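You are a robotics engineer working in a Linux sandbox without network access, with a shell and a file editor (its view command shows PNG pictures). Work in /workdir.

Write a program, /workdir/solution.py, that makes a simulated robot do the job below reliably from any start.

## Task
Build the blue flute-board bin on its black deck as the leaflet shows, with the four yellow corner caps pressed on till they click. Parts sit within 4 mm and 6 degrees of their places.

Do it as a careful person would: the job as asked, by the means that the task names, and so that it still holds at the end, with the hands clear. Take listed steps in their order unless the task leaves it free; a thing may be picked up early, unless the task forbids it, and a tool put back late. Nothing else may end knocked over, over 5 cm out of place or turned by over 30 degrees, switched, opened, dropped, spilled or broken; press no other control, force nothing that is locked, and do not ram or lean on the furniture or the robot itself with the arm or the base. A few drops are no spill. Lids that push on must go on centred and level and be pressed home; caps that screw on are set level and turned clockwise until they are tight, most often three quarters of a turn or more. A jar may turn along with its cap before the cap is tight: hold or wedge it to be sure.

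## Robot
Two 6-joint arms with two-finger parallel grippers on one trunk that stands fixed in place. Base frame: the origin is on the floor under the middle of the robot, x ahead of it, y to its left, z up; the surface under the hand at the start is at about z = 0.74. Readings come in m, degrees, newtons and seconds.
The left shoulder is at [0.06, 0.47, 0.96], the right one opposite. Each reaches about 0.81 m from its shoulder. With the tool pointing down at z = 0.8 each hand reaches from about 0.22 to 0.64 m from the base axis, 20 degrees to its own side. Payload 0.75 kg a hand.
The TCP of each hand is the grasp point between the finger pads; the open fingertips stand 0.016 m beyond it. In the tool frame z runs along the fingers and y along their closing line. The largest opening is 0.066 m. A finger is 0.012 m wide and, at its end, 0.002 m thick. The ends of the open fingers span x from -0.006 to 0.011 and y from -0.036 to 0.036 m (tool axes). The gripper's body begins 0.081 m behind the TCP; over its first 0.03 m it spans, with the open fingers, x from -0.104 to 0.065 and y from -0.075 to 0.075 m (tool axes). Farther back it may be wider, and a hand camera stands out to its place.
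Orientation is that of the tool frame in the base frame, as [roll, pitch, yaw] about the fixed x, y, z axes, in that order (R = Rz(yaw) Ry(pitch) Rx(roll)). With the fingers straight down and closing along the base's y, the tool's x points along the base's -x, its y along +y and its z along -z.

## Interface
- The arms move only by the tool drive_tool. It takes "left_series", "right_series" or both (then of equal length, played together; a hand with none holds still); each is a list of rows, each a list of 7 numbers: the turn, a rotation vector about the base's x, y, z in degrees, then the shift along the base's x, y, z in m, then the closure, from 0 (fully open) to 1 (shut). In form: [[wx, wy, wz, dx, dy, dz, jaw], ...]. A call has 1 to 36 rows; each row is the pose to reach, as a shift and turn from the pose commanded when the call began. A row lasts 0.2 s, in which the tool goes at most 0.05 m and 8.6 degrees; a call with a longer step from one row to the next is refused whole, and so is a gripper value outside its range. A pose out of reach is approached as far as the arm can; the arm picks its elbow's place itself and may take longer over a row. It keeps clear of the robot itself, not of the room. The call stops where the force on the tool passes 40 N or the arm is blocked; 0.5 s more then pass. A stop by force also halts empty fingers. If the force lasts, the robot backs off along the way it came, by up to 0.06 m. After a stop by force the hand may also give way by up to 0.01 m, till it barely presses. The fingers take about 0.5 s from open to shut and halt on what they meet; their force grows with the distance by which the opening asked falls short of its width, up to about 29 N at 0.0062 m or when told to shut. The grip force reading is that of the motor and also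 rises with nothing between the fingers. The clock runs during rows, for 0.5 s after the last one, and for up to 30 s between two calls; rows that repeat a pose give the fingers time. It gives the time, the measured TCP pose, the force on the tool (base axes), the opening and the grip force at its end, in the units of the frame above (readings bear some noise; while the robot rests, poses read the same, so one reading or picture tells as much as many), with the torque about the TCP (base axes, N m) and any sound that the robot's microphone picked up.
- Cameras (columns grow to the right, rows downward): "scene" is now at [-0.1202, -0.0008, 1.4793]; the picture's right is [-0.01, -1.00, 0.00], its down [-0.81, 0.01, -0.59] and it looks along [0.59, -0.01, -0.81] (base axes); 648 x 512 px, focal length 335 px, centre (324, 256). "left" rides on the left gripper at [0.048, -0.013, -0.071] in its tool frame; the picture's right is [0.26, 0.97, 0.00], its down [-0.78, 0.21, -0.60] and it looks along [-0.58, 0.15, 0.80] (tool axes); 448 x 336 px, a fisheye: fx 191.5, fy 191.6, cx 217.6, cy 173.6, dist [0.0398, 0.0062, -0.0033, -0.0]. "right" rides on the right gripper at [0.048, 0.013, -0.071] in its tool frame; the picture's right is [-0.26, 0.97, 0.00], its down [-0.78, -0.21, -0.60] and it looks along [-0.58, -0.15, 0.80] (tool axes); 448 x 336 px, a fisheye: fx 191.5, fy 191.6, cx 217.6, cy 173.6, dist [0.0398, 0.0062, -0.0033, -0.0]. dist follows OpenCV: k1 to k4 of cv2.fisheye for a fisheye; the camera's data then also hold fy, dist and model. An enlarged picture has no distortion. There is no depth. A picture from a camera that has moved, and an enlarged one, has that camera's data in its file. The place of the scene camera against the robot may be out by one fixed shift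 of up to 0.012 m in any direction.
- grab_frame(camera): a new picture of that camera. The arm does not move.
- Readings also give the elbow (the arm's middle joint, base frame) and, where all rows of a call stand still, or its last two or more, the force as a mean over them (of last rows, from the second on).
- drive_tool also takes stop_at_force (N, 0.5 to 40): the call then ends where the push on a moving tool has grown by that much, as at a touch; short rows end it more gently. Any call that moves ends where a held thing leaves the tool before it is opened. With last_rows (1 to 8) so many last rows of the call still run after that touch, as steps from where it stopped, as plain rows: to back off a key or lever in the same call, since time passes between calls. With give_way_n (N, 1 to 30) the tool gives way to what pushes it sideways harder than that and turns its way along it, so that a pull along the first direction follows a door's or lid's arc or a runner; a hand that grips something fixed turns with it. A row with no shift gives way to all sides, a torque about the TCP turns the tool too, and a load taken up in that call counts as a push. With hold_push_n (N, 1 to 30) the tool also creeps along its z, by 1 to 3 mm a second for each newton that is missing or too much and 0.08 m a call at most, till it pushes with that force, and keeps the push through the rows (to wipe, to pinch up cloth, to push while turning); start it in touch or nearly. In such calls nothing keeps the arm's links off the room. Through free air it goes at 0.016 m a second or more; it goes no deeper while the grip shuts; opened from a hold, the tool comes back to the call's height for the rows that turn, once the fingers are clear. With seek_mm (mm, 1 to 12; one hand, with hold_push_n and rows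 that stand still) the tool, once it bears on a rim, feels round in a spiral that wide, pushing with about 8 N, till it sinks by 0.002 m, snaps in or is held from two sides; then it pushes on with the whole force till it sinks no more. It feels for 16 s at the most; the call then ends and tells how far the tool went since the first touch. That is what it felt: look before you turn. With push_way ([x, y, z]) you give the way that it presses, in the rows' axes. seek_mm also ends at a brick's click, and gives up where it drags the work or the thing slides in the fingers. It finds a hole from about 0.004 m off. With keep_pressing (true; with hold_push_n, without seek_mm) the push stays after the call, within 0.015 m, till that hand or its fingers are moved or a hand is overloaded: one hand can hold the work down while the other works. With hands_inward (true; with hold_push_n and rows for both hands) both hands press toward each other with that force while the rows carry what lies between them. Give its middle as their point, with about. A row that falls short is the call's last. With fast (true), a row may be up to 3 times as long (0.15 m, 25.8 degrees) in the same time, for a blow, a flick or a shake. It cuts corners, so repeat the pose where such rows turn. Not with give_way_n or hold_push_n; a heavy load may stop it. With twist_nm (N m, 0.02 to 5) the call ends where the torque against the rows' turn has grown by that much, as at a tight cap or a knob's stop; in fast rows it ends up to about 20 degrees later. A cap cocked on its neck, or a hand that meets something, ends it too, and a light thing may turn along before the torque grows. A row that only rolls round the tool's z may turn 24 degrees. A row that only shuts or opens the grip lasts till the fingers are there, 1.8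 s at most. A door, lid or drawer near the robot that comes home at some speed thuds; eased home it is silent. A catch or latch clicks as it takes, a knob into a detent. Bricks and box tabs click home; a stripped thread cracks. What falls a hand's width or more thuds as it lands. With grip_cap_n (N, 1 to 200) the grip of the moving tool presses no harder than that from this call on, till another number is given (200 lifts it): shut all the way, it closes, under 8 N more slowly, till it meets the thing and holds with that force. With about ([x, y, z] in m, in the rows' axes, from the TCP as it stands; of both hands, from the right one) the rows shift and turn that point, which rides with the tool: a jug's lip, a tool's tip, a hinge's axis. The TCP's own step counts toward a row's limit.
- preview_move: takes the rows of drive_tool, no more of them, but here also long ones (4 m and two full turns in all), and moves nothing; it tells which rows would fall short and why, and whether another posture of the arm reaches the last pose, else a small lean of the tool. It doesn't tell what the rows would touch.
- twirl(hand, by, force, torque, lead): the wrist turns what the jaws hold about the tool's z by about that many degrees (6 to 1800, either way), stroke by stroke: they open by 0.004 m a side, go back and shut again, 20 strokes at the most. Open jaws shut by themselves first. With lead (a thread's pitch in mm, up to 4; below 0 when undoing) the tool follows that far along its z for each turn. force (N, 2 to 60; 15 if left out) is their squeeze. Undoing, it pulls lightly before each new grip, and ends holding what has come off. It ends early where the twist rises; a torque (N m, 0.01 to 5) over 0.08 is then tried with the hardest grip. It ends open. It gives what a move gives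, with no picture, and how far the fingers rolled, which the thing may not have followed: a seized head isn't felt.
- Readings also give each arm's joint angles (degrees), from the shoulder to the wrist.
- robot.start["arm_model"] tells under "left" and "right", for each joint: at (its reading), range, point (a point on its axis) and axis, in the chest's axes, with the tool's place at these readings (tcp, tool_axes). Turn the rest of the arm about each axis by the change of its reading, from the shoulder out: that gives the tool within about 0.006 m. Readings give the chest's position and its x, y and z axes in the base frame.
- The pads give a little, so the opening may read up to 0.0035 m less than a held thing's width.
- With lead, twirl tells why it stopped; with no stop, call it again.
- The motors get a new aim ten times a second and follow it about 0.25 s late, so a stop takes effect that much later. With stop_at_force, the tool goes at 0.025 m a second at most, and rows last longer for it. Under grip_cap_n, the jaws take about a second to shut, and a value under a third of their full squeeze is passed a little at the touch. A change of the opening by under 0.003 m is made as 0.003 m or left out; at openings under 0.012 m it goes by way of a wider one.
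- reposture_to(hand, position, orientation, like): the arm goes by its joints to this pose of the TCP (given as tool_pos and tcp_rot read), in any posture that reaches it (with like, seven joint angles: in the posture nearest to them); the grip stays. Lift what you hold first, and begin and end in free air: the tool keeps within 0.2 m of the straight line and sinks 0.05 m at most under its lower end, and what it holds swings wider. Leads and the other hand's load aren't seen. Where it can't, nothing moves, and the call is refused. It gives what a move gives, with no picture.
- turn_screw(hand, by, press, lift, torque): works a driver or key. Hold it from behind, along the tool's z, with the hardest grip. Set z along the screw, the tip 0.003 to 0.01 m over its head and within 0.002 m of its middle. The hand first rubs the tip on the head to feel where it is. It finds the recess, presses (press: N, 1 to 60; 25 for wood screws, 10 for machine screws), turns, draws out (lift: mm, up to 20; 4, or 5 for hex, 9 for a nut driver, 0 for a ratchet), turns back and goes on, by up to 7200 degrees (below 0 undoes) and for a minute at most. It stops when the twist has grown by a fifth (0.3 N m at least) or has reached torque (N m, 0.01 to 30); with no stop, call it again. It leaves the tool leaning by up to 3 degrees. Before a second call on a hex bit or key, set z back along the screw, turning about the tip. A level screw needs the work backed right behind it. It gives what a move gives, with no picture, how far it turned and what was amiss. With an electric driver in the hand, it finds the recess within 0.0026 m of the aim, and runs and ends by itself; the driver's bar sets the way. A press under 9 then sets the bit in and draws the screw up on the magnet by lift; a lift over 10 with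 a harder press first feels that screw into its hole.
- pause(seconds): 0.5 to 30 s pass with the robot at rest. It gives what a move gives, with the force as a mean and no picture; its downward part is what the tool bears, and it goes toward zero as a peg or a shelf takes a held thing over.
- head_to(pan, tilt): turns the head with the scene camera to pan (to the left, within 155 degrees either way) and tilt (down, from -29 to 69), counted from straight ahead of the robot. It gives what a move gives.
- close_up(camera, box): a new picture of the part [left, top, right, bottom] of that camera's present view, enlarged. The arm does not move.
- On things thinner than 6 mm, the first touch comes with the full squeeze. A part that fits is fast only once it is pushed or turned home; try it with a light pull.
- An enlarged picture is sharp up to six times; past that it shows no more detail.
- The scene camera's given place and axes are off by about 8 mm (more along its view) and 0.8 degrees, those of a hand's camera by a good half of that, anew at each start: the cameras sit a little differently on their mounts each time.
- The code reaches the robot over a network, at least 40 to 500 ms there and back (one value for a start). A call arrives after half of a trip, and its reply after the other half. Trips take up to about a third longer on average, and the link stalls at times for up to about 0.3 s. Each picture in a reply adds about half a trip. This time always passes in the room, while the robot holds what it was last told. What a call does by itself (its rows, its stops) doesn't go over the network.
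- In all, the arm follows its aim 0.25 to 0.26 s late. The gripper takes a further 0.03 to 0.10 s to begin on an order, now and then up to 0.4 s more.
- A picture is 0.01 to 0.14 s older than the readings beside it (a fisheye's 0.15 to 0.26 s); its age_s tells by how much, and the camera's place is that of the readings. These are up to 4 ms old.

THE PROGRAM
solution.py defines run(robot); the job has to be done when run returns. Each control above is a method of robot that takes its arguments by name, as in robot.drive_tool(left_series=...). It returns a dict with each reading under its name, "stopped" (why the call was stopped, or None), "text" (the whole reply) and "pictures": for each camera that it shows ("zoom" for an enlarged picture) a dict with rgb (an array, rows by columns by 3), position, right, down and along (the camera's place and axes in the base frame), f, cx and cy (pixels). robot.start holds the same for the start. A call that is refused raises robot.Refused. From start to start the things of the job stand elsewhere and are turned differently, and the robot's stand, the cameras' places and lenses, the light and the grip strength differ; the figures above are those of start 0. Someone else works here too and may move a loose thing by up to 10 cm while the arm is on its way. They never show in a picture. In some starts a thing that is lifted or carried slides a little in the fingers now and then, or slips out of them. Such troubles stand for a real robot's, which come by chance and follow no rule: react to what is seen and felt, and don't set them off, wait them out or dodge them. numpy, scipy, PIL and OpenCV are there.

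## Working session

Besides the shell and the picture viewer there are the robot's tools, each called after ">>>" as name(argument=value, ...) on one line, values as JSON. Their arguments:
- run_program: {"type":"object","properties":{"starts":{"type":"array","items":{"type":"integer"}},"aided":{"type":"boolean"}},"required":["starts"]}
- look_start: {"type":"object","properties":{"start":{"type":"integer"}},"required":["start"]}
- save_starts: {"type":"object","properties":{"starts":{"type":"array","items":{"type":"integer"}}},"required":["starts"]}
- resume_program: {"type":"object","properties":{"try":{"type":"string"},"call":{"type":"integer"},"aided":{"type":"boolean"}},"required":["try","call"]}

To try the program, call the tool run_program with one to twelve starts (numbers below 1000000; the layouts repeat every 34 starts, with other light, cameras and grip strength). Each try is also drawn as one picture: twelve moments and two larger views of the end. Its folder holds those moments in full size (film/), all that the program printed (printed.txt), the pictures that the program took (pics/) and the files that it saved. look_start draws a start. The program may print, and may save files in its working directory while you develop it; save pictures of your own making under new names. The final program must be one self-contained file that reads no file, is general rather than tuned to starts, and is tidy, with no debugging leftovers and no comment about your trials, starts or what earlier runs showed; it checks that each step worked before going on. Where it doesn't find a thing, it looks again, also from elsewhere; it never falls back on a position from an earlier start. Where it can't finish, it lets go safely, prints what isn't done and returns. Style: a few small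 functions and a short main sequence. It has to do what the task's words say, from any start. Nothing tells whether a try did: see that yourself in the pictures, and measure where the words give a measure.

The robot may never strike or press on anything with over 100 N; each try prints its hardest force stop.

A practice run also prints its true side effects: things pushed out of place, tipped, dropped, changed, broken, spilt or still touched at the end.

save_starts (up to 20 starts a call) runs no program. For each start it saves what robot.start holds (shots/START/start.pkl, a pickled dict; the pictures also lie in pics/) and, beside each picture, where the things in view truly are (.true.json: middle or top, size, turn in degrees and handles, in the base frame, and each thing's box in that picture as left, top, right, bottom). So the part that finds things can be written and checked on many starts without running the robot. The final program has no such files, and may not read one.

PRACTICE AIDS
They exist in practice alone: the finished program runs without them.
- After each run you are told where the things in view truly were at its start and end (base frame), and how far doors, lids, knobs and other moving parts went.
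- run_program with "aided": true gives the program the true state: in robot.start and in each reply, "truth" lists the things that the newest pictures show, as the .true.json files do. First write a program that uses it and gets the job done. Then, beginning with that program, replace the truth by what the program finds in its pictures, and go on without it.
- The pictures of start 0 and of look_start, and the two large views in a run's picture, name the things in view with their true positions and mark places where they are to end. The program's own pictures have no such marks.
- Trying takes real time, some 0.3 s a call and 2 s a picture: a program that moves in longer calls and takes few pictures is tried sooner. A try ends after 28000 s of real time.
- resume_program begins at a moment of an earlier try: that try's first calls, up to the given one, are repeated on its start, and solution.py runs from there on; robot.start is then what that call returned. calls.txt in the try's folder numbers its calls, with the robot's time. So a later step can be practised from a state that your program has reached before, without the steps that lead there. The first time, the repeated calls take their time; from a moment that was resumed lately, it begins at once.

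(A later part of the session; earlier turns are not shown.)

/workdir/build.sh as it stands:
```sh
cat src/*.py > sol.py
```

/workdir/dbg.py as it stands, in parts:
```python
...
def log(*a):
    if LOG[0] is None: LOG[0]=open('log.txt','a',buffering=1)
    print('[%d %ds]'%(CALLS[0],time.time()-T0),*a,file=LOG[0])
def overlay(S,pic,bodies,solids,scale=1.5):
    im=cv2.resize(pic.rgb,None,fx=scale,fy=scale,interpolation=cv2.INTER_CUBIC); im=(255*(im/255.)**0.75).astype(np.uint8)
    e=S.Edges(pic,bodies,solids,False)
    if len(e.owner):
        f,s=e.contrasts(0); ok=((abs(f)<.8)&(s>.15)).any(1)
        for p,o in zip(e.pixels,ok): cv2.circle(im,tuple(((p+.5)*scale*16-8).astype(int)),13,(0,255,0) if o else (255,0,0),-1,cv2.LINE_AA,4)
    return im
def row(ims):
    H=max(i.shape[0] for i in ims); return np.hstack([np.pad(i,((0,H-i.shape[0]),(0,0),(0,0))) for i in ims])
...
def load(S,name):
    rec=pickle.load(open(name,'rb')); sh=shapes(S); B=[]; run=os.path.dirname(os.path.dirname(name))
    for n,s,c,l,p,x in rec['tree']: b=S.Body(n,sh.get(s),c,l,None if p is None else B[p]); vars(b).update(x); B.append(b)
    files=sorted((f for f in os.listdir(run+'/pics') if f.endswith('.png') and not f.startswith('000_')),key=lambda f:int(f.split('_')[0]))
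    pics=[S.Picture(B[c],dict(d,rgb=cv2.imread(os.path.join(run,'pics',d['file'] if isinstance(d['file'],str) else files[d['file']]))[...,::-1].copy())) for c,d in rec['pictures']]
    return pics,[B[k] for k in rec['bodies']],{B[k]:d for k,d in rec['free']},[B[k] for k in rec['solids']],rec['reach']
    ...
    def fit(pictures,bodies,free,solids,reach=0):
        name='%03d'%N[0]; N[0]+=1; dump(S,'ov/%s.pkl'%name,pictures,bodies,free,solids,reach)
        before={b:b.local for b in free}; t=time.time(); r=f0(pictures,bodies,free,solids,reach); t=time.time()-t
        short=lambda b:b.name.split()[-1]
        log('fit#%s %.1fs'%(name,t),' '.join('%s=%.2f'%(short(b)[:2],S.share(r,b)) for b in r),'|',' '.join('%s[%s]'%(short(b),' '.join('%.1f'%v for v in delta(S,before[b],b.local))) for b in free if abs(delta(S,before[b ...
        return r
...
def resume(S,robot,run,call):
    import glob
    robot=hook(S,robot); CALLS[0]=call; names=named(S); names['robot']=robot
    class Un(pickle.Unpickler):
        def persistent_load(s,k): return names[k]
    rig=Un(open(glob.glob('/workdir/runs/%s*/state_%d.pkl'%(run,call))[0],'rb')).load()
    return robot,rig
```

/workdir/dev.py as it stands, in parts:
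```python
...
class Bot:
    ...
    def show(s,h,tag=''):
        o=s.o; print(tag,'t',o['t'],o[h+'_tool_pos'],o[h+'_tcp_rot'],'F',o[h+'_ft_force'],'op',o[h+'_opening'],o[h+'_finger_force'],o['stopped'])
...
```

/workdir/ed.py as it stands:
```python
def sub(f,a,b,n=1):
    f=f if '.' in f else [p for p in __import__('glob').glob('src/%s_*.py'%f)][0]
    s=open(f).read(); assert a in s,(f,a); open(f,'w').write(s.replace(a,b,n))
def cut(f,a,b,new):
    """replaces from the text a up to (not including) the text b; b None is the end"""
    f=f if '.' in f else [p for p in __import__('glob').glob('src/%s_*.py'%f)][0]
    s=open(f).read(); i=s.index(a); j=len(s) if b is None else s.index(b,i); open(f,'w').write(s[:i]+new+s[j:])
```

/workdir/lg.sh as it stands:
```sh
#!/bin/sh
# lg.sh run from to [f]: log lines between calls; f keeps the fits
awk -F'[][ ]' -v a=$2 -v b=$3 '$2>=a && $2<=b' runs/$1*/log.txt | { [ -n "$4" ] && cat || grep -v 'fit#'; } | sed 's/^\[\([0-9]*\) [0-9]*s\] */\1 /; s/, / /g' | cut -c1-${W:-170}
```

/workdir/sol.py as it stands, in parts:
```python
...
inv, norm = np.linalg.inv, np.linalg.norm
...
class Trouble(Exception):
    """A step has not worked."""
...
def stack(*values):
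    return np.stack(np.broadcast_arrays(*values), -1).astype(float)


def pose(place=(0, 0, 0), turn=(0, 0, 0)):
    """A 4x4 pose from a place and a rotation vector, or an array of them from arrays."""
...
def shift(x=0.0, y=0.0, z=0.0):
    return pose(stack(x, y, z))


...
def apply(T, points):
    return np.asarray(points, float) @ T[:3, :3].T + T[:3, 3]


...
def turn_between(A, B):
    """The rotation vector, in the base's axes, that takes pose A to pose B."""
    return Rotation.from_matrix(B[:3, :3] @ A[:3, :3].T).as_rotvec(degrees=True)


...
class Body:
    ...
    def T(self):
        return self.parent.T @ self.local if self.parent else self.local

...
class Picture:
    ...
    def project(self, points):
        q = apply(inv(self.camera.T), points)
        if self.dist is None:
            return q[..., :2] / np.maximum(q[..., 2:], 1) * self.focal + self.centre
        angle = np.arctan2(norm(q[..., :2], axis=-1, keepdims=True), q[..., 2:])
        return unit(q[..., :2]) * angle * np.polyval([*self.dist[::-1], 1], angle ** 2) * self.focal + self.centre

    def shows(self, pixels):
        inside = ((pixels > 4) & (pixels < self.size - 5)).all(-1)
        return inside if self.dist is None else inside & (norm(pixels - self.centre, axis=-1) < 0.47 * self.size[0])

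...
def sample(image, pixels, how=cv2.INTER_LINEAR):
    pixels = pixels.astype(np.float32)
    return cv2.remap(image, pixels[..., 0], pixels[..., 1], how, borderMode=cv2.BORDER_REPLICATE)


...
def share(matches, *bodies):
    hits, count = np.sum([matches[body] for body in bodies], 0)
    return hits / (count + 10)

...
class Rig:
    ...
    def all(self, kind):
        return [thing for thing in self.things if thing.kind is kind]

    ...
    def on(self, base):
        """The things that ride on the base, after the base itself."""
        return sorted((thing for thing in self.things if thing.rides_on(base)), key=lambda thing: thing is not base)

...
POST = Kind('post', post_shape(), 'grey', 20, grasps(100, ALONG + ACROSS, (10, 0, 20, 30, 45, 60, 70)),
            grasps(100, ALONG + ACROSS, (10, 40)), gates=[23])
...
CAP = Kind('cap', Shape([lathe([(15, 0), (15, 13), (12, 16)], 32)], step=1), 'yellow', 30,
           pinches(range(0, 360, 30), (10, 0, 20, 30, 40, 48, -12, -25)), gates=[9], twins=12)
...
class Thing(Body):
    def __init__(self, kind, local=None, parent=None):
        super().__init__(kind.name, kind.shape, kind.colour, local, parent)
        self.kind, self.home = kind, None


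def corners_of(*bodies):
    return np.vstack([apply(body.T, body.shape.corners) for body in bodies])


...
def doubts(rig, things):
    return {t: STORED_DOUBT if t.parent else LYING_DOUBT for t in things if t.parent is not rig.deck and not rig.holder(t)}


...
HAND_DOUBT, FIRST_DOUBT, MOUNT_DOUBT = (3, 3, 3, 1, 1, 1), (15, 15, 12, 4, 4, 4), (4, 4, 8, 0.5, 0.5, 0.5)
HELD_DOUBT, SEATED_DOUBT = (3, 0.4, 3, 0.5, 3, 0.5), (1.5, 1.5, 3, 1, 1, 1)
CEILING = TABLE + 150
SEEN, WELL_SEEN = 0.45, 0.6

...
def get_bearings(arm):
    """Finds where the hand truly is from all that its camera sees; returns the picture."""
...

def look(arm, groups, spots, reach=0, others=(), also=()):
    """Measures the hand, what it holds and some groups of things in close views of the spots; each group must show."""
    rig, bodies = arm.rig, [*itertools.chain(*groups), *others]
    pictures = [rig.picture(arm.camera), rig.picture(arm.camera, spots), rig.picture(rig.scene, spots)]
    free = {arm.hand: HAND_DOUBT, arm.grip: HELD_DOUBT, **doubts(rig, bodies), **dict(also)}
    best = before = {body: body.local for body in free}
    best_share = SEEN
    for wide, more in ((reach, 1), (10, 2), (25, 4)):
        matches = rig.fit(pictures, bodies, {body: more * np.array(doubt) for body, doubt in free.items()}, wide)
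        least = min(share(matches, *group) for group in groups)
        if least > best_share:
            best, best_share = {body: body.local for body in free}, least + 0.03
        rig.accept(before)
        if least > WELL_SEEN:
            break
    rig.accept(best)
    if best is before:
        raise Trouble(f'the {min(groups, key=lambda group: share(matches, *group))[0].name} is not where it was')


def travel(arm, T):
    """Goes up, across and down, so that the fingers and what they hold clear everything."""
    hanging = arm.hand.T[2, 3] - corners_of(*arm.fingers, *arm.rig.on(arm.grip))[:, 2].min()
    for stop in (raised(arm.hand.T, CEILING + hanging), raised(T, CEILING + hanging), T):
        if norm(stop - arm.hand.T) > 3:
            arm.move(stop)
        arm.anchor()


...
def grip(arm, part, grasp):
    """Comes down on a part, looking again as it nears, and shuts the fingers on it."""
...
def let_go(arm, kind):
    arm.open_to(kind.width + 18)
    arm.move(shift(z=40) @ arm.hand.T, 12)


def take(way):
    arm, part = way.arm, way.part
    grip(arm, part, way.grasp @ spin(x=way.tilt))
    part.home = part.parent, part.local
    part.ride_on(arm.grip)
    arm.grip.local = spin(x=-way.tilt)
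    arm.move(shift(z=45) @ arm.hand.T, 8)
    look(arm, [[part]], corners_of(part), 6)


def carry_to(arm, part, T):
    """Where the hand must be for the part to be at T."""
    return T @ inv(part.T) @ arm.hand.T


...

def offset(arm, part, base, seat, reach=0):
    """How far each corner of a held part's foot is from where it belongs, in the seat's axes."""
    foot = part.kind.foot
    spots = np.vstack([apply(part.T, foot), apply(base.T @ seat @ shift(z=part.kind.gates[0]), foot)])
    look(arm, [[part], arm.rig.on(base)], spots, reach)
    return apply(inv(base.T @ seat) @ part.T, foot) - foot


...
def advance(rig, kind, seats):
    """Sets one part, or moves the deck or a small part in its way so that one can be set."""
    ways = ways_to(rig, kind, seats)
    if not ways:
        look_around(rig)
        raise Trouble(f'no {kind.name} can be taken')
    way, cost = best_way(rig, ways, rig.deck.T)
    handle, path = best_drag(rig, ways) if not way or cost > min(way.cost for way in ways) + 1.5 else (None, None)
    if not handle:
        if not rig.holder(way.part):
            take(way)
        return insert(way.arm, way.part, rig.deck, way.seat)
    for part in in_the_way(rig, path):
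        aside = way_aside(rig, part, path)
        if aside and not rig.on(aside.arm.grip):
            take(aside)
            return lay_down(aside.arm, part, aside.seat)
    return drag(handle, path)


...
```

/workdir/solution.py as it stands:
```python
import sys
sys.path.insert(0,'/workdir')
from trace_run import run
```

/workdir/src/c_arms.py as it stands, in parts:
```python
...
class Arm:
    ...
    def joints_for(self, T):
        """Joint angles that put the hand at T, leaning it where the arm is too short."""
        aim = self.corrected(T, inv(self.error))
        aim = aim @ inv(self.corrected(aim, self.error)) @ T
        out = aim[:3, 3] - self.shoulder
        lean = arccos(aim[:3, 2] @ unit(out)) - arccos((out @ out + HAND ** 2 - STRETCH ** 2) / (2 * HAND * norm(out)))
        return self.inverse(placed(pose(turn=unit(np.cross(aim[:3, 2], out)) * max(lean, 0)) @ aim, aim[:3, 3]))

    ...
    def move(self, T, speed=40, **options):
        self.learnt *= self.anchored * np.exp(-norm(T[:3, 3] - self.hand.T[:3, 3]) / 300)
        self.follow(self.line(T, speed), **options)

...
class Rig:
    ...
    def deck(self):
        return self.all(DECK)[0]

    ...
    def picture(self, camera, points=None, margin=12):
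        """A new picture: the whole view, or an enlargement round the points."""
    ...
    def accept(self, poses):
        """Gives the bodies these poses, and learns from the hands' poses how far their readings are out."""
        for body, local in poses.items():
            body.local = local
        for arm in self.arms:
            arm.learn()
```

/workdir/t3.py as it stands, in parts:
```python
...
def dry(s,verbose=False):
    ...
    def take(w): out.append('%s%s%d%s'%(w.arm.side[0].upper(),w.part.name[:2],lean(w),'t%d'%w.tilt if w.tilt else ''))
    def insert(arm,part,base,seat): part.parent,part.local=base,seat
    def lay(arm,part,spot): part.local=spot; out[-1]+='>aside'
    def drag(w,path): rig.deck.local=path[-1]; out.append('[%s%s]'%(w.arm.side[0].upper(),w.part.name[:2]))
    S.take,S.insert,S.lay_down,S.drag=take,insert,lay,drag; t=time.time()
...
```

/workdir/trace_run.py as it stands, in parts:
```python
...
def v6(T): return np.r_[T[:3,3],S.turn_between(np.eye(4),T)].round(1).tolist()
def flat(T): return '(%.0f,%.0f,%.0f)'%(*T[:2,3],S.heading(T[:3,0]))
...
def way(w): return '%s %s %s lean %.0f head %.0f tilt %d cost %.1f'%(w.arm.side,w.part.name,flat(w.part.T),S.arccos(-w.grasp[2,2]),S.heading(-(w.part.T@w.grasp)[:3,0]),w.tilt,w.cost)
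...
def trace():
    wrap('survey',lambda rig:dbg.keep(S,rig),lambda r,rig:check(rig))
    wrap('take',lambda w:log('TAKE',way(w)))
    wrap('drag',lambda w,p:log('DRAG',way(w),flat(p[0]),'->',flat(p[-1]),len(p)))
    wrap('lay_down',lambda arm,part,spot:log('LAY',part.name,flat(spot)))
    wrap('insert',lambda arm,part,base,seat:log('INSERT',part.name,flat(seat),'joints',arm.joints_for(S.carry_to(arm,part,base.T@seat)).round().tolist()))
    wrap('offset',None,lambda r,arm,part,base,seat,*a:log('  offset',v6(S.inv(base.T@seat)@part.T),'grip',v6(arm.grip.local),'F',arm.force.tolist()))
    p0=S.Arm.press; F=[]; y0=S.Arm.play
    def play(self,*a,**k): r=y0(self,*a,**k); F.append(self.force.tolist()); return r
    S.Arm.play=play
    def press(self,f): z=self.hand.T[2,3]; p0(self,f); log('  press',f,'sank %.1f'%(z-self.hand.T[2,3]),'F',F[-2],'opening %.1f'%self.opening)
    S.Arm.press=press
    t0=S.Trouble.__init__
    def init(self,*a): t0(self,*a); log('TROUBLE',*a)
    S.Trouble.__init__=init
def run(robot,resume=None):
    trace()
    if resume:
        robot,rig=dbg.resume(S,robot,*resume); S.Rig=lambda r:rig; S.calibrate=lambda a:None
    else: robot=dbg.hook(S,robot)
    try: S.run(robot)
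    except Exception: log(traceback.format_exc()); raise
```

View /workdir/v/m.png

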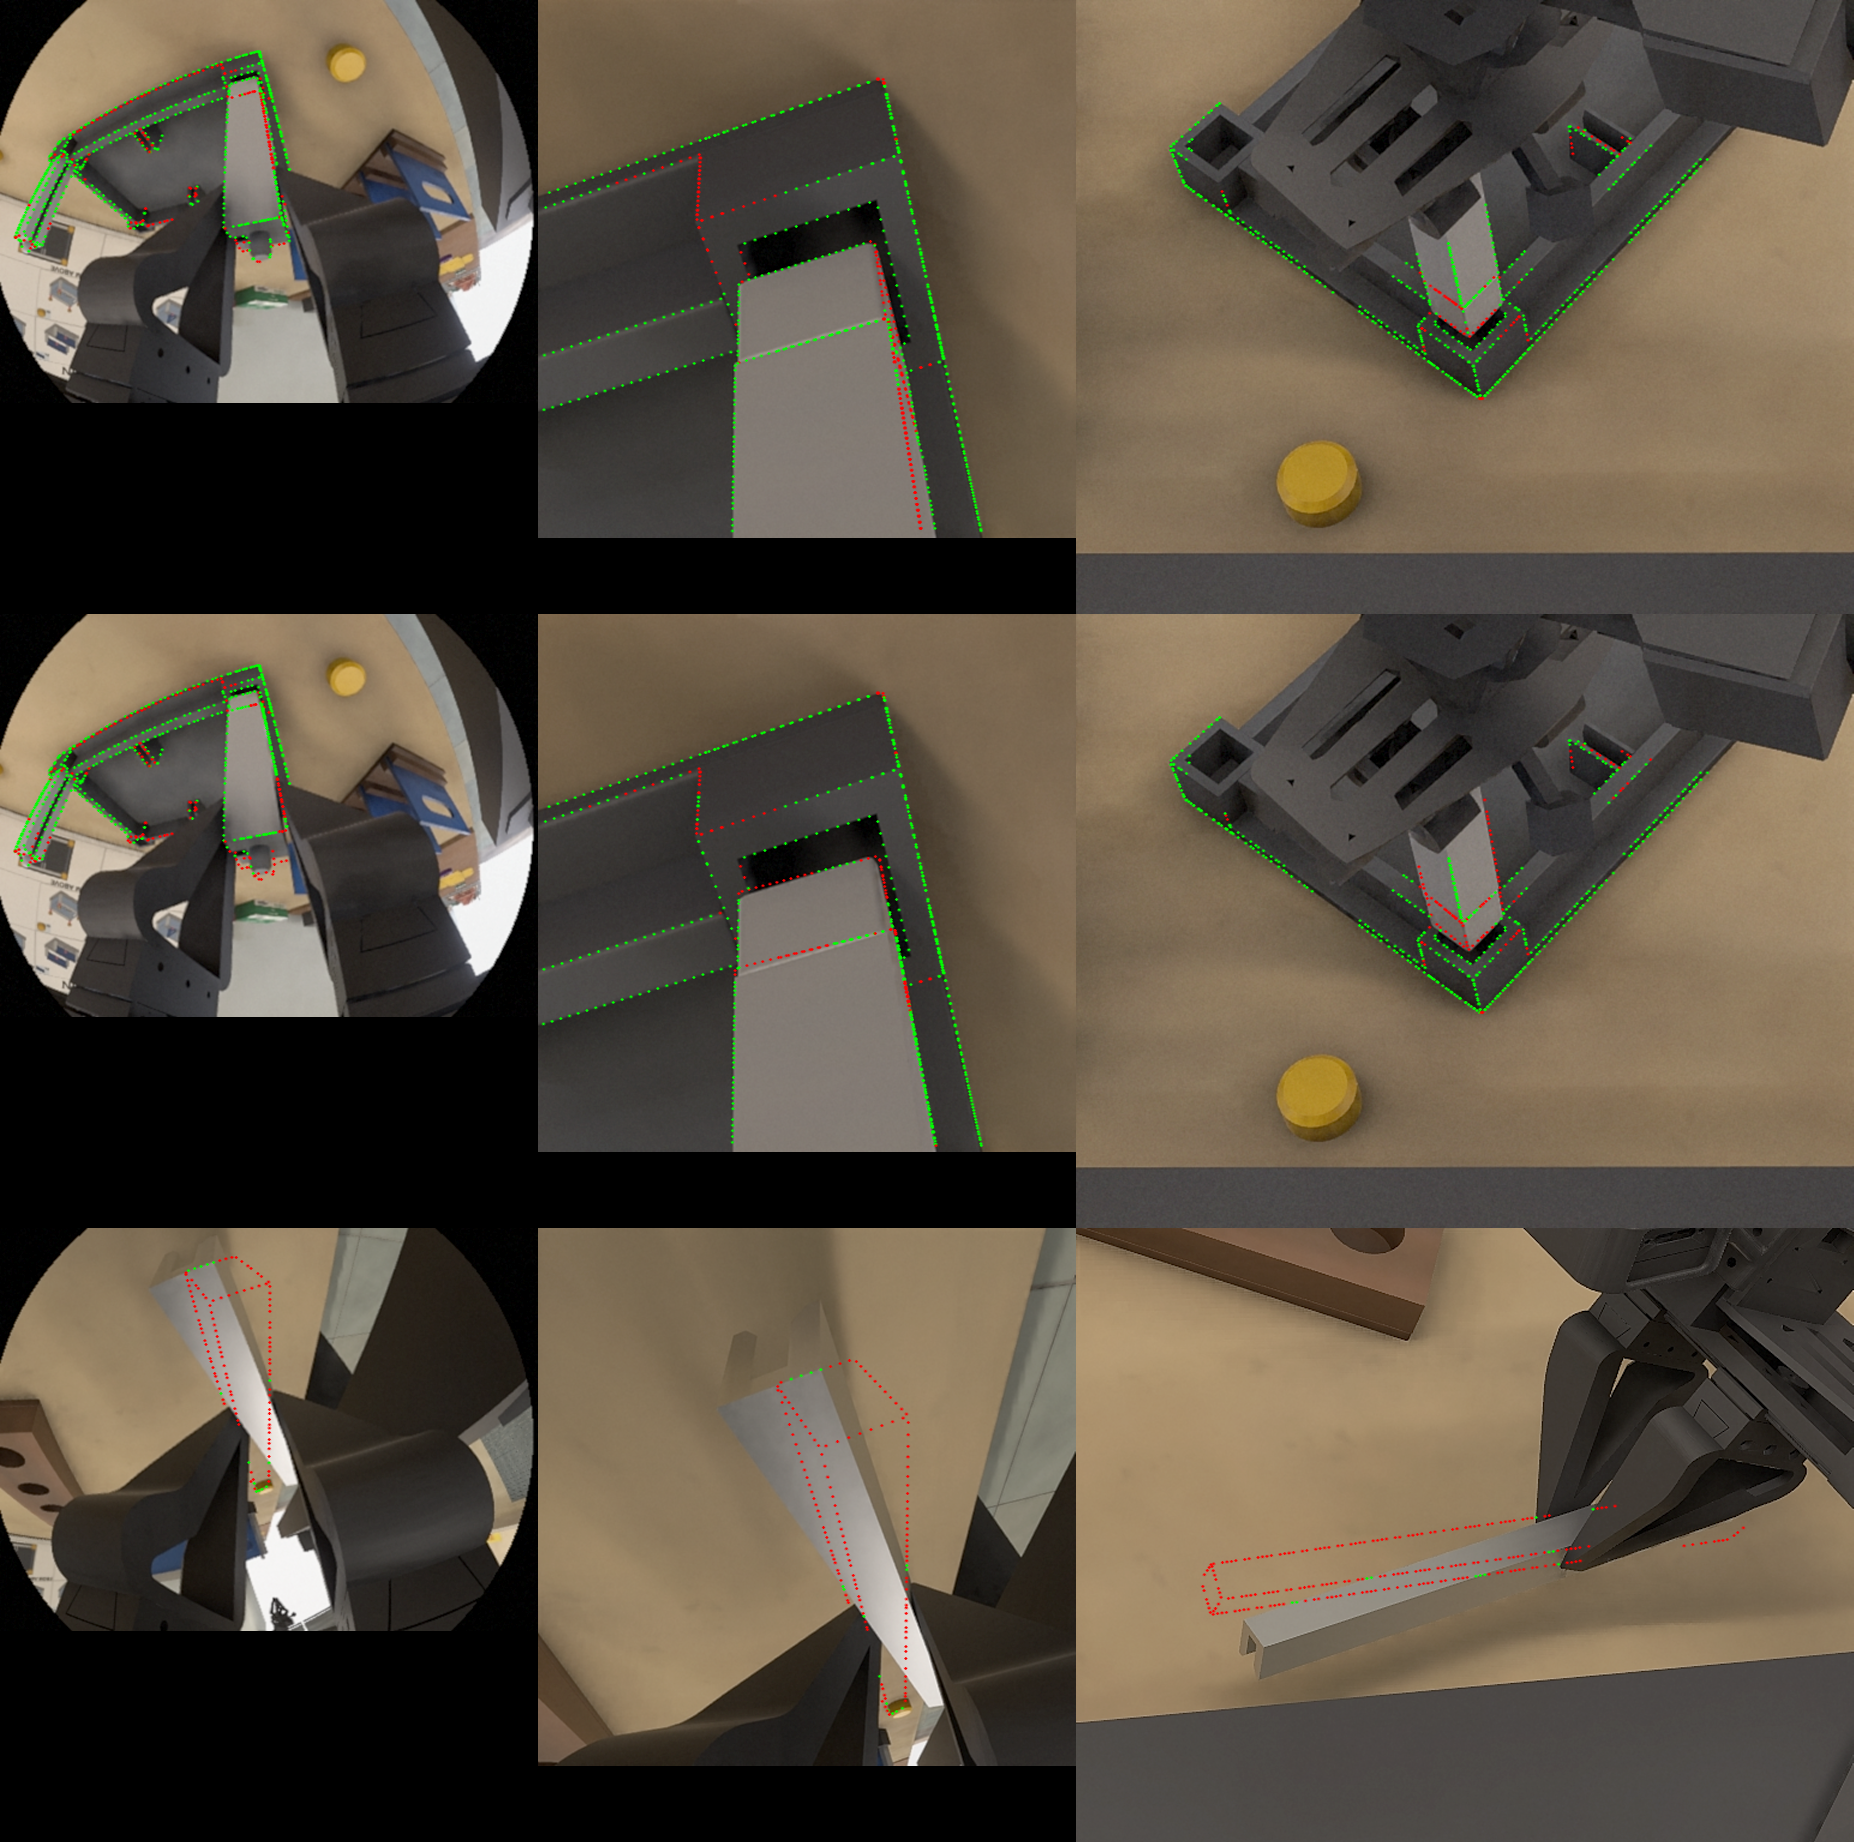

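```bash
cd /workdir; python - <<'E'
from ed import *
sub('h',"HELD_DOUBT, SEATED_DOUBT = (3, 0.4, 3, 0.5, 3, 0.5), (1.5, 1.5, 3, 1, 1, 1)","HELD_DOUBT, SEATED_DOUBT = (3, 0.7, 3, 0.8, 3, 0.8), (0.2, 0.2, 0.3, 0.5, 0.5, 0.3)")
sub('h',"SEEN, WELL_SEEN = 0.45, 0.6","SEEN, WELL_SEEN = 0.42, 0.6")
cut('h','def look(','def travel','''def between_jaws(T):
    """What the shut jaws leave of a small pose in the tool's axes: a slide and a turn along their faces."""
    return pose(T[:3, 3] * [1, 0, 1], turn_between(np.eye(4), T) * [0, 1, 0])


def look(arm, groups, spots, reach=0, others=(), also=()):
    """Measures the hand, what it holds and some groups of things in close views of the spots; each group must show."""
    rig, bodies = arm.rig, [*itertools.chain(*groups), *others]
    pictures = [rig.picture(arm.camera), rig.picture(arm.camera, spots), rig.picture(rig.scene, spots)]
    posts = [post for post in rig.all(POST) if post in bodies and post.parent is rig.deck]
    rig.accept({arm.grip: between_jaws(arm.grip.local), **{post: post.seat for post in posts}})
    free = {arm.hand: HAND_DOUBT, arm.grip: HELD_DOUBT, **doubts(rig, bodies), **dict.fromkeys(posts, SEATED_DOUBT), **dict(also)}
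    best = before = {body: body.local for body in free}
    best_share = SEEN
    for wide, more in ((reach, 1), (10, 2), (25, 4)):
        matches = rig.fit(pictures, bodies, {body: [d * more if d >= 1 else d for d in free[body]] for body in free}, wide)
        least = min(share(matches, *group) for group in groups)
        if least > best_share:
            best, best_share = {body: body.local for body in free}, least + 0.1
        rig.accept(before)
        if least > WELL_SEEN:
            break
    rig.accept(best)
    if best is before:
        raise Trouble(f'the {min(groups, key=lambda group: share(matches, *group))[0].name} is not where it was')


''')
cut('h',"    part.home = part.parent","    arm.move(shift(z=45)",'''    part.parent, part.local = arm.grip, between_jaws(inv(arm.hand.T) @ part.T @ way.grasp) @ inv(way.grasp)
''')
cut('h','def offset(','def drag','''def place_of(rig, seat):
    """Where a seat on the deck is, shifted as the tops of the posts beside it lean."""
    beside = [post for post in rig.all(POST) if post.parent is rig.deck and norm((post.seat - seat)[:2, 3]) < 110]
    leans = [(post.local - post.seat)[:2] @ [0, 0, 112, 1] for post in beside]
    return rig.deck.T @ shift(*np.mean(leans or [(0, 0)], 0)) @ seat


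def over(arm, part, seat, height):
    return carry_to(arm, part, place_of(arm.rig, seat) @ shift(z=height))


def offset(arm, part, seat, reach=0):
    """How far each corner of a held part's foot is from where it belongs, in the seat's axes."""
    rig, foot = arm.rig, part.kind.foot
    spots = np.vstack([apply(part.T, foot), apply(rig.deck.T @ seat @ shift(z=part.kind.gates[0]), foot)])
    look(arm, [[part], rig.on(rig.deck)], spots, reach)
    return apply(inv(place_of(rig, seat)) @ part.T, foot) - foot


def engage(arm, part, seat, gate):
    """Lines a held part up just above a gate, by sight, and lowers it till it has entered."""
    for attempt in range(10):
        arm.move(over(arm, part, seat, gate + 20), 15)
        arm.move(over(arm, part, seat, gate + 4), 2)
        if abs(offset(arm, part, seat)[:, :2]).max() < 0.8 + 0.15 * attempt:
            arm.move(over(arm, part, seat, max(gate - 8, 2)), 2, free=False)
            if offset(arm, part, seat)[:, 2].max() < gate - 3:
                return
    raise Trouble(f'the {part.name} does not enter its seat')


def push_home(arm, part, seat):
    """Slides an entered part down and presses till it is seen to be home, and a cap till it clicks."""
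    clicks = arm.rig.clicks
    if (inv(arm.rig.deck.T @ seat) @ part.T)[2, 3] > 8:
        arm.move(over(arm, part, seat, 3), 5, free=False)
    for force in (10, 18, 26, 32):
        arm.press(force)
        if offset(arm, part, seat, 4)[:, 2].max() < 2 and (part.kind is not CAP or arm.rig.clicks > clicks):
            return
    raise Trouble(f'the {part.name} does not go home')


def insert(arm, part, seat):
    rig = arm.rig
    travel(arm, over(arm, part, seat, part.kind.gates[0] + 35))
    get_bearings(arm)
    offset(arm, part, seat, 8)
    for gate in part.kind.gates:
        engage(arm, part, seat, gate)
    push_home(arm, part, seat)
    others = rig.on(rig.deck)
    part.parent, part.local, part.seat = rig.deck, seat, seat
    let_go(arm, part.kind)
    try:
        look(arm, [[part], others], corners_of(part), also={part: (1.5, 1.5, 3, 1, 1, 1)})
    finally:
        part.local = seat


''')
sub('d',"self.kind, self.home = kind, None","self.kind, self.seat = kind, None")
sub('i',"insert(way.arm, way.part, rig.deck, way.seat)","insert(way.arm, way.part, way.seat)")
sub('trace_run.py',"lambda arm,part,base,seat:log('INSERT',part.name,flat(seat),'joints',arm.joints_for(S.carry_to(arm,part,base.T@seat)).round().tolist())","lambda arm,part,seat:log('INSERT',part.name,flat(seat),'joints',arm.joints_for(S.over(arm,part,seat,0)).round().astype(int).tolist())")
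sub('trace_run.py',"lambda r,arm,part,base,seat,*a:log('  offset',v6(S.inv(base.T@seat)@part.T),'grip',v6(arm.grip.local),'F',arm.force.tolist())","lambda r,arm,part,seat,*a:log('  offset',v6(S.inv(S.place_of(arm.rig,seat))@part.T),'grip',v6(arm.grip.local)[::2],'lean',v6(S.inv(arm.rig.deck.T@seat)@S.place_of(arm.rig,seat))[:2],'Fz',arm.force[2])")
sub('t3.py',"def insert(arm,part,base,seat): part.parent,part.local=base,seat","def insert(arm,part,seat): part.parent,part.local,part.seat=rig.deck,seat,seat")
sub('dbg.py',"    return robot,rig\n","    for t in rig.things:\n        if t.parent is rig.deck and getattr(t,'seat',None) is None: t.seat=t.local\n    return robot,rig\n")
E
sh build.sh; cat > res.sh <<'E'
#!/bin/sh
if [ -n "$1" ]; then printf "import sys\nsys.path.insert(0,'/workdir')\nimport trace_run\ndef run(robot): trace_run.run(robot,resume=('$1',$2))\n" > solution.py
else printf "import sys\nsys.path.insert(0,'/workdir')\nfrom trace_run import run\n" > solution.py; fi
E
chmod +x res.sh; ./res.sh 019_start2 785; sed -n '784,787p' runs/019_start2/calls.txt | cut -c1-150
```

```text
784 698.6 s drive_tool
785 699.6 s drive_tool
786 699.7 s close_up
787 699.8 s close_up
```

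>>> resume_program(try="019_start2", call=785, aided=true)

```text
start 2: the program crashed; ended at 700 s after 0 calls; force stops 0; side effects: none; picture: runs/020_start2/film.png
truly, at the start (base frame, m): bin deck middle [0.449, 0.019, 0.754], turned 85.0 degrees; grooved corner post middle [0.48, -0.224, 0.806], turned -119.0 degrees; grooved corner post middle [0.454, -0.272, 0.806], turned -29.0 degrees; grooved corner post middle [0.427, -0.32, 0.806], turned -119.0 degrees; grooved corner post middle [0.4, -0.368, 0.806], turned -29.0 degrees; long bin wall middle [0.485, 0.31, 0.791], turned -58.0 degrees; edge channel middle [0.621, -0.188, 0.748], turned -91.0 degrees; long bin wall middle [0.527, 0.337, 0.791], turned -58.0 degrees; edge channel middle [0.241, -0.347, 0.748], turned 97.0 degrees; short bin wall middle [0.358, 0.23, 0.793], turned -58.0 degrees; short bin wall middle [0.401, 0.256, 0.793], turned -58.0 degrees; short bin wall middle [0.443, 0.283, 0.793], turned -58.0 degrees; corner cap middle [0.548, -0.147, 0.748], turned -173.0 degrees; corner cap middle [0.225, -0.071, 0.748], turned -163.0 degrees; corner cap middle [0.289, -0.131, 0.748], turned 161.0 degrees; corner cap middle [0.37, -0.141, 0.748], turned -24.0 degrees
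truly, at the end (base frame, m): bin deck middle [0.387, 0.034, 0.754], turned -155.0 degrees; grooved corner post middle [0.267, 0.055, 0.806], turned -65.0 degrees; grooved corner post middle [0.448, 0.139, 0.806], turned -155.0 degrees; grooved corner post middle [0.324, -0.072, 0.807], turned 25.0 degrees; grooved corner post middle [0.507, 0.012, 0.806], turned 115.0 degrees; long bin wall middle [0.357, 0.097, 0.811], turned 25.0 degrees; edge channel middle [0.414, -0.031, 0.85], turned -155.0 degrees; long bin wall middle [0.416, -0.03, 0.811], turned 25.0 degrees; edge channel middle [0.241, -0.347, 0.748], turned 97.0 degrees; short bin wall middle [0.386, 0.035, 0.791], turned -65.0 degrees; short bin wall middle [0.477, 0.076, 0.813], turned -65.0 degrees; short bin wall middle [0.295, -0.008, 0.813], turned -66.0 degrees; corner cap middle [0.548, -0.147, 0.748], turned -173.0 degrees; corner cap middle [0.225, -0.071, 0.748], turned -163.0 degrees; corner cap middle [0.289, -0.131, 0.748], turned 161.0 degrees; corner cap middle [0.37, -0.141, 0.748], turned -24.0 degrees
Traceback (most recent call last):
  File "solution.py", line 4, in run
    def run(robot): trace_run.run(robot,resume=('019_start2',785))
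                    ~~~~~~~~~~~~~^^^^^^^^^^^^^^^^^^^^^^^^^^^^^^^^^
  File "/workdir/trace_run.py", line 55, in run
    try: S.run(robot)
         ~~~~~^^^^^^^
  File "/workdir/sol.py", line 1321, in run
    kind, seats = take_stock(rig)
                  ~~~~~~~~~~^^^^^
  File "/workdir/sol.py", line 1309, in take_stock
    survey(rig)
    ~~~~~~^^^^^
  File "/workdir/trace_run.py", line 12, in g
    if before: before(*a,**k)
               ~~~~~~^^^^^^^^
  File "/workdir/trace_run.py", line 36, in <lambda>
    wrap('survey',lambda rig:dbg.keep(S,rig),lambda r,rig:check(rig))
                             ~~~~~~~~^^^^^^^
  File "/workdir/dbg.py", line 73, in keep
    Pk(open('state_%d.pkl'%CALLS[0],'wb')).dump(rig); log('SURVEY')
    ~~~~~~~~~~~~~~~~~~~~~~~~~~~~~~~~~~~~~~~~~~~^^^^^
_pickle.PicklingError: Can't pickle <class 'sol.Rig'>: it's not the same object as sol.Rig
```

```bash
cd /workdir; python - <<'E'
from ed import *
sub('trace_run.py',"S.Rig=lambda r:rig;","S.Rig.__new__=lambda *a:rig; S.Rig.__init__=lambda *a:None;")
E
```

```text
(no output)
```

>>> resume_program(try="019_start2", call=785, aided=true)

```text
start 2: the program ran to its end; ended at 894 s after 216 calls; force stops 0; side effects: fb edge1 is still touched; picture: runs/021_start2/film.png
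truly, at the start (base frame, m): bin deck middle [0.449, 0.019, 0.754], turned 85.0 degrees; grooved corner post middle [0.48, -0.224, 0.806], turned -119.0 degrees; grooved corner post middle [0.454, -0.272, 0.806], turned -29.0 degrees; grooved corner post middle [0.427, -0.32, 0.806], turned -119.0 degrees; grooved corner post middle [0.4, -0.368, 0.806], turned -29.0 degrees; long bin wall middle [0.485, 0.31, 0.791], turned -58.0 degrees; edge channel middle [0.621, -0.188, 0.748], turned -91.0 degrees; long bin wall middle [0.527, 0.337, 0.791], turned -58.0 degrees; edge channel middle [0.241, -0.347, 0.748], turned 97.0 degrees; short bin wall middle [0.358, 0.23, 0.793], turned -58.0 degrees; short bin wall middle [0.401, 0.256, 0.793], turned -58.0 degrees; short bin wall middle [0.443, 0.283, 0.793], turned -58.0 degrees; corner cap middle [0.548, -0.147, 0.748], turned -173.0 degrees; corner cap middle [0.225, -0.071, 0.748], turned -163.0 degrees; corner cap middle [0.289, -0.131, 0.748], turned 161.0 degrees; corner cap middle [0.37, -0.141, 0.748], turned -24.0 degrees
truly, at the end (base frame, m): bin deck middle [0.471, 0.055, 0.754], turned -136.0 degrees; grooved corner post middle [0.351, 0.036, 0.806], turned -46.0 degrees; grooved corner post middle [0.495, 0.176, 0.806], turned -136.0 degrees; grooved corner post middle [0.448, -0.064, 0.806], turned 44.0 degrees; grooved corner post middle [0.592, 0.075, 0.806], turned 134.0 degrees; long bin wall middle [0.424, 0.106, 0.811], turned 44.0 degrees; edge channel middle [0.521, 0.005, 0.85], turned -136.0 degrees; long bin wall middle [0.521, 0.005, 0.811], turned 44.0 degrees; edge channel middle [0.416, 0.104, 0.87], turned 44.0 degrees; short bin wall middle [0.471, 0.056, 0.791], turned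 -46.0 degrees; short bin wall middle [0.544, 0.124, 0.813], turned -46.0 degrees; short bin wall middle [0.4, -0.014, 0.813], turned -46.0 degrees; corner cap middle [0.548, -0.147, 0.748], turned -173.0 degrees; corner cap middle [0.225, -0.071, 0.748], turned -163.0 degrees; corner cap middle [0.289, -0.131, 0.748], turned 161.0 degrees; corner cap middle [0.37, -0.141, 0.748], turned -24.0 degrees
Not finished: ['the deck is not where it was', 'the channel does not enter its seat', 'the channel does not enter its seat']
```

```bash
cd /workdir; ./lg.sh 021_start2 0 2000
```

```text
785 SURVEY
788 TAKE right channel (251,-348,98) lean 30 head 98 tilt -12 cost 7.0
810 INSERT channel (0,-70,180) joints [72 59 46 -26 59 63]
816 TROUBLE the deck is not where it was
818 SURVEY
821 DIFFERS ['channel(292,-546,17) e[-1.0 -4.0 -1.0] a3 tilt32']
821 DRAG left short wall (380,73,-60) lean 10 head -60 tilt 0 cost 0.0 (467,122,-150) -> (480,50,-135) 5
846 press 5 sank 0.1 F [-4.6 7.1 8.7] opening 2.8
851 SURVEY
854 DIFFERS ['channel(294,-547,17) e[-1.0 -4.0 -1.0] a3 tilt32']
854 INSERT channel (0,-70,180) joints [62 59 47 -11 46 27]
860 offset [-2.7 17.0 44.9 -0.5 -0.0 0.4] grip [1.5 -2.4 1.0] lean [0.4 0.1] Fz 5.2
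865 offset [0.4 -0.9 19.3 -0.1 0.5 0.0] grip [1.5 -2.3 1.1] lean [0.4 0.0] Fz 4.4
870 offset [-0.4 1.1 21.8 0.2 -0.1 0.3] grip [1.5 -2.3 1.1] lean [0.4 -0.0] Fz 3.3
875 offset [-0.2 -0.1 19.2 -0.2 0.1 -0.1] grip [1.5 -2.4 1.0] lean [0.4 -0.1] Fz 2.7
879 offset [-0.5 0.1 13.6 0.1 2.1 -0.1] grip [1.5 -2.6 3.6] lean [0.4 -0.2] Fz 5.6
884 offset [0.3 1.6 21.0 0.1 1.5 0.1] grip [1.0 -2.4 5.2] lean [0.3 -0.5] Fz 3.9
889 offset [-0.3 0.0 20.8 -0.2 0.1 0.2] grip [1.1 -2.5 5.1] lean [0.3 -0.5] Fz 3.9
893 offset [0.1 0.4 10.4 -0.1 4.0 0.5] grip [-0.3 -2.2 9.5] lean [0.2 0.0] Fz 5.8
898 offset [-0.0 2.4 20.9 0.2 1.5 0.0] grip [-0.8 -1.9 11.1] lean [0.5 -0.2] Fz 3.9
903 offset [-0.7 -1.3 18.1 -0.2 0.3 -0.1] grip [-0.8 -1.9 11.1] lean [0.5 -0.2] Fz 4.0
907 offset [-1.1 0.3 10.2 -0.2 4.7 0.6] grip [-1.9 -1.5 15.5] lean [0.3 0.4] Fz 5.9
912 offset [-1.2 2.1 18.3 0.1 1.3 0.5] grip [-2.1 -1.2 16.9] lean [0.3 -0.1] Fz 2.8
917 offset [0.0 0.7 20.8 -0.2 0.2 -0.1] grip [-2.0 -1.2 17.0] lean [0.3 -0.1] Fz 3.0
921 offset [1.0 0.8 11.9 0.2 3.1 0.1] grip [-2.9 -0.8 20.3] lean [0.8 -0.4] Fz 5.5
926 offset [-1.4 2.7 19.0 0.1 1.7 0.6] grip [-3.2 -0.6 21.5] lean [0.2 -0.2] Fz 3.0
926 TROUBLE the channel does not enter its seat
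929 SURVEY
932 DIFFERS ['channel(277,-569,16) e[9.0 16.0 -6.0] a3 tilt51']
932 INSERT channel (0,-70,180) joints [62 52 71 -59 17 74]
938 offset [1.3 -1.3 52.9 -0.0 -0.4 -0.6] grip [-3.0 -0.8 21.0] lean [0.4 -0.2] Fz 3.9
943 offset [-0.3 0.6 21.8 -0.1 0.0 0.3] grip [-3.0 -0.7 21.0] lean [0.5 -0.3] Fz 2.6
948 offset [0.0 0.2 19.8 -0.1 0.3 0.3] grip [-3.0 -0.7 21.1] lean [0.3 -0.2] Fz 3.3
952 offset [-0.2 0.3 10.5 0.2 3.8 0.7] grip [-3.8 -0.2 24.9] lean [0.0 0.0] Fz 5.3
957 offset [0.4 3.7 19.6 0.1 0.6 0.9] grip [-3.9 0.7 25.1] lean [0.1 0.2] Fz 2.6
962 offset [-1.6 0.7 19.2 0.4 1.5 -0.5] grip [-4.2 -0.5 26.2] lean [0.2 -0.0] Fz 2.7
967 offset [0.0 1.5 23.2 -0.0 -0.5 0.4] grip [-4.7 -1.3 25.8] lean [0.2 0.1] Fz 2.2
972 offset [-0.5 0.4 20.9 0.3 0.6 -0.2] grip [-4.3 -0.8 26.5] lean [0.2 0.0] Fz 2.8
976 offset [1.4 1.5 11.4 -0.1 2.1 1.2] grip [-5.3 1.3 28.4] lean [0.4 0.4] Fz 4.1
981 offset [-1.2 2.1 20.4 0.1 2.7 -0.6] grip [-5.0 0.4 31.0] lean [0.8 -0.6] Fz 3.9
986 offset [-1.8 -0.2 15.8 -0.1 2.4 -0.0] grip [-4.9 0.2 32.6] lean [-0.0 0.0] Fz 3.1
991 offset [-1.2 0.3 19.5 0.2 0.3 -0.1] grip [-4.5 0.1 32.8] lean [0.1 0.3] Fz 2.7
995 offset [2.0 -0.9 14.7 0.2 1.2 -0.5] grip [-5.5 1.0 34.7] lean [0.3 0.2] Fz 6.9
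1000 offset [-0.8 3.3 20.9 -0.1 0.3 0.3] grip [-5.3 0.6 34.8] lean [0.4 -0.3] Fz 4.7
1000 TROUBLE the channel does not enter its seat
```

```bash
cd /workdir; W=200 ./lg.sh 021_start2 889 893 f | grep fit; n=$(./lg.sh 021_start2 893 893 f | grep -o 'fit#[0-9]*' | head -1 | cut -c5-); python - <<E
import dbg,sol as S,cv2,numpy as np
pics,bodies,free,solids,reach=dbg.load(S,'runs/021_start2/ov/$n.pkl'); S.fit(pics,bodies,free,solids,reach)
cv2.imwrite('v/m.png',dbg.row([dbg.overlay(S,pics[1],bodies,solids,1.3),dbg.overlay(S,pics[2],bodies,solids,1.5)])[...,::-1])
E
```

```text
889 fit#027 0.3s ch=0.75 de=0.71 di=0.83 wa=0.68 wa=0.86 wa=0.69 wa=0.68 po=0.66 po=0.00 po=0.91 po=0.84 ch=0.93 | 
893 fit#028 0.3s ch=0.72 de=0.76 di=0.76 wa=0.62 wa=0.83 wa=0.82 wa=0.68 po=0.70 po=0.00 po=0.89 po=0.71 ch=0.83 | grip[-1.4 0.2 0.2 -0.4 4.4 -0.1]
```

View /workdir/v/m.png

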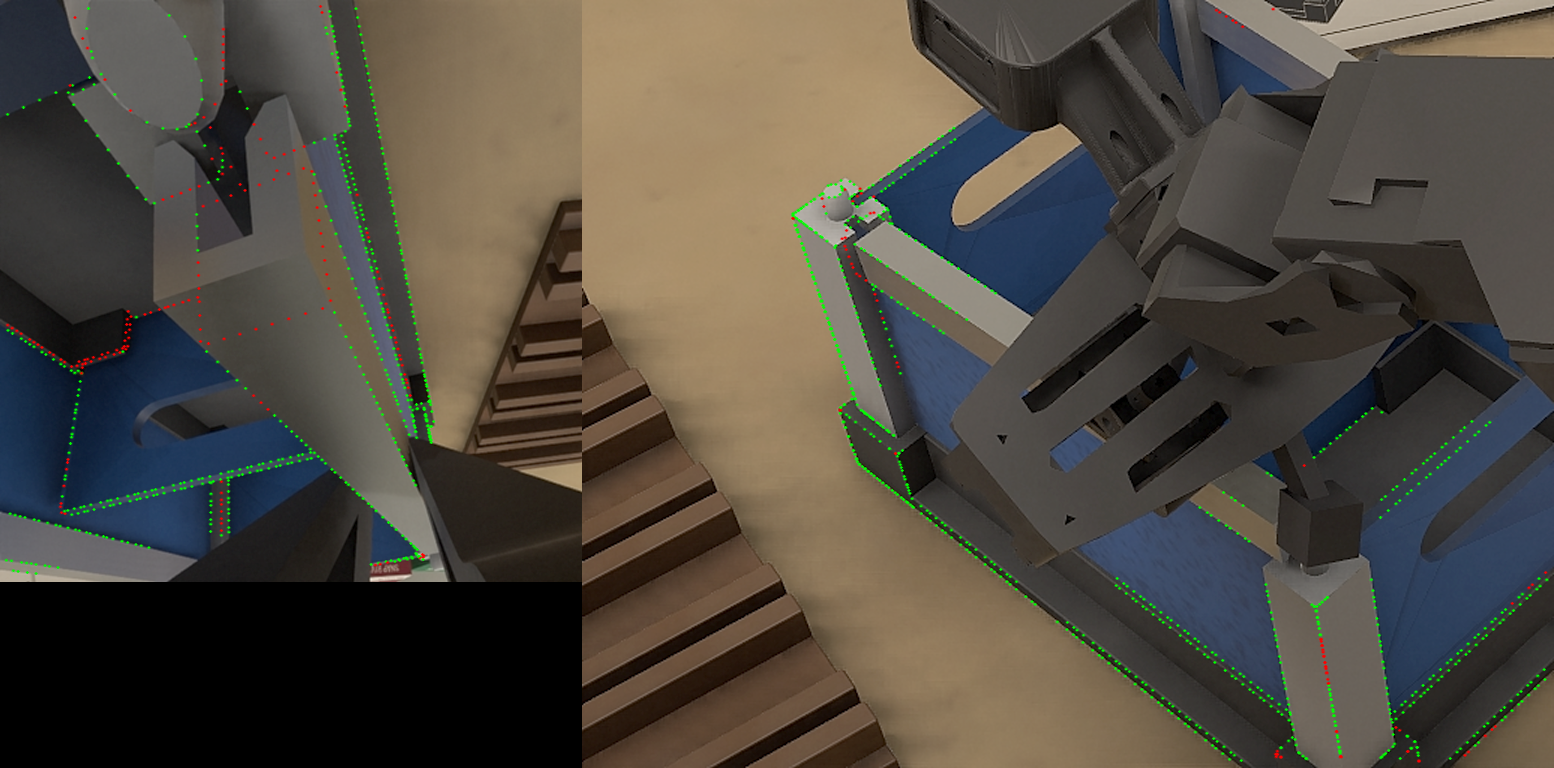

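```bash
cd /workdir; W=150 ./lg.sh 021_start2 785 810 f | grep fit; cat > t4.py <<'E'
import dbg,sol as S,cv2,numpy as np,sys
from sol import *
rows=[]
for n in sys.argv[2:]:
    pics,bodies,free,solids,reach=dbg.load(S,'runs/%s/ov/%03d.pkl'%(sys.argv[1],int(n))); S.fit(pics,bodies,free,solids,reach); ims=[]
    for ch in [b for b in bodies if b.name=='channel'][:1]:
        for p in pics:
            # the top face, straightened, 5 px to the mm
            g=stack(*np.meshgrid(np.arange(-105,105,.2),np.arange(-12,12,.2)),16); px=p.project(apply(ch.T,g)); im=sample(p.rgb,px,cv2.INTER_CUBIC)*p.shows(px)[...,None]
            for x in (80,970): im[::4,x]=(255,0,0)
            if im.any(): ims.append(im)
    rows+=ims
cv2.imwrite('v/m.png',np.vstack(rows)[...,::-1])
E
python t4.py 021_start2 3 6
```

```text
788 fit#000 0.5s ra=0.93 di=0.80 wa=0.86 wa=0.57 wa=0.86 wa=0.10 de=0.74 st=0.69 po=0.82 po=0.66 po=0.87 po=0.87 ca=0.78 ca=0.77 ca=0.75 ch=0.88 ch=0.
792 fit#001 0.1s ra=0.00 di=0.00 wa=0.00 wa=0.39 wa=0.20 wa=0.00 de=0.37 st=0.73 po=0.00 po=0.00 po=0.00 po=0.66 ca=0.00 ca=0.14 ca=0.00 ch=0.82 ch=0.
792 fit#002 0.1s ra=0.00 di=0.00 wa=0.00 wa=0.42 wa=0.13 wa=0.00 de=0.37 st=0.71 po=0.00 po=0.00 po=0.00 po=0.66 ca=0.00 ca=0.09 ca=0.00 ch=0.84 ch=0.
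795 fit#003 0.2s ch=0.91 st=0.64 ca=0.09 ca=0.00 | hand[0.9 1.0 0.2 0.5 0.2 0.0] stand[-0.3 -2.9 0.0 -0.0 0.0 -0.2]
799 fit#004 0.2s ch=0.90 st=0.55 ca=0.00 ca=0.23 | hand[-4.2 0.8 -0.7 -0.5 0.3 -0.9] stand[0.3 0.9 -0.1 0.0 -0.0 0.8]
804 fit#005 0.1s ch=0.83 st=0.62 ca=0.00 ca=0.53 | hand[1.9 0.4 -3.3 -0.3 -0.6 -0.2] cap[0.7 -1.1 -0.0 0.0 -0.0 -0.0]
810 fit#006 0.1s ch=0.79 | hand[-1.4 -1.1 0.2 -0.6 0.2 0.4] grip[0.7 0.0 -1.7 -1.4 -0.0 0.1]
```

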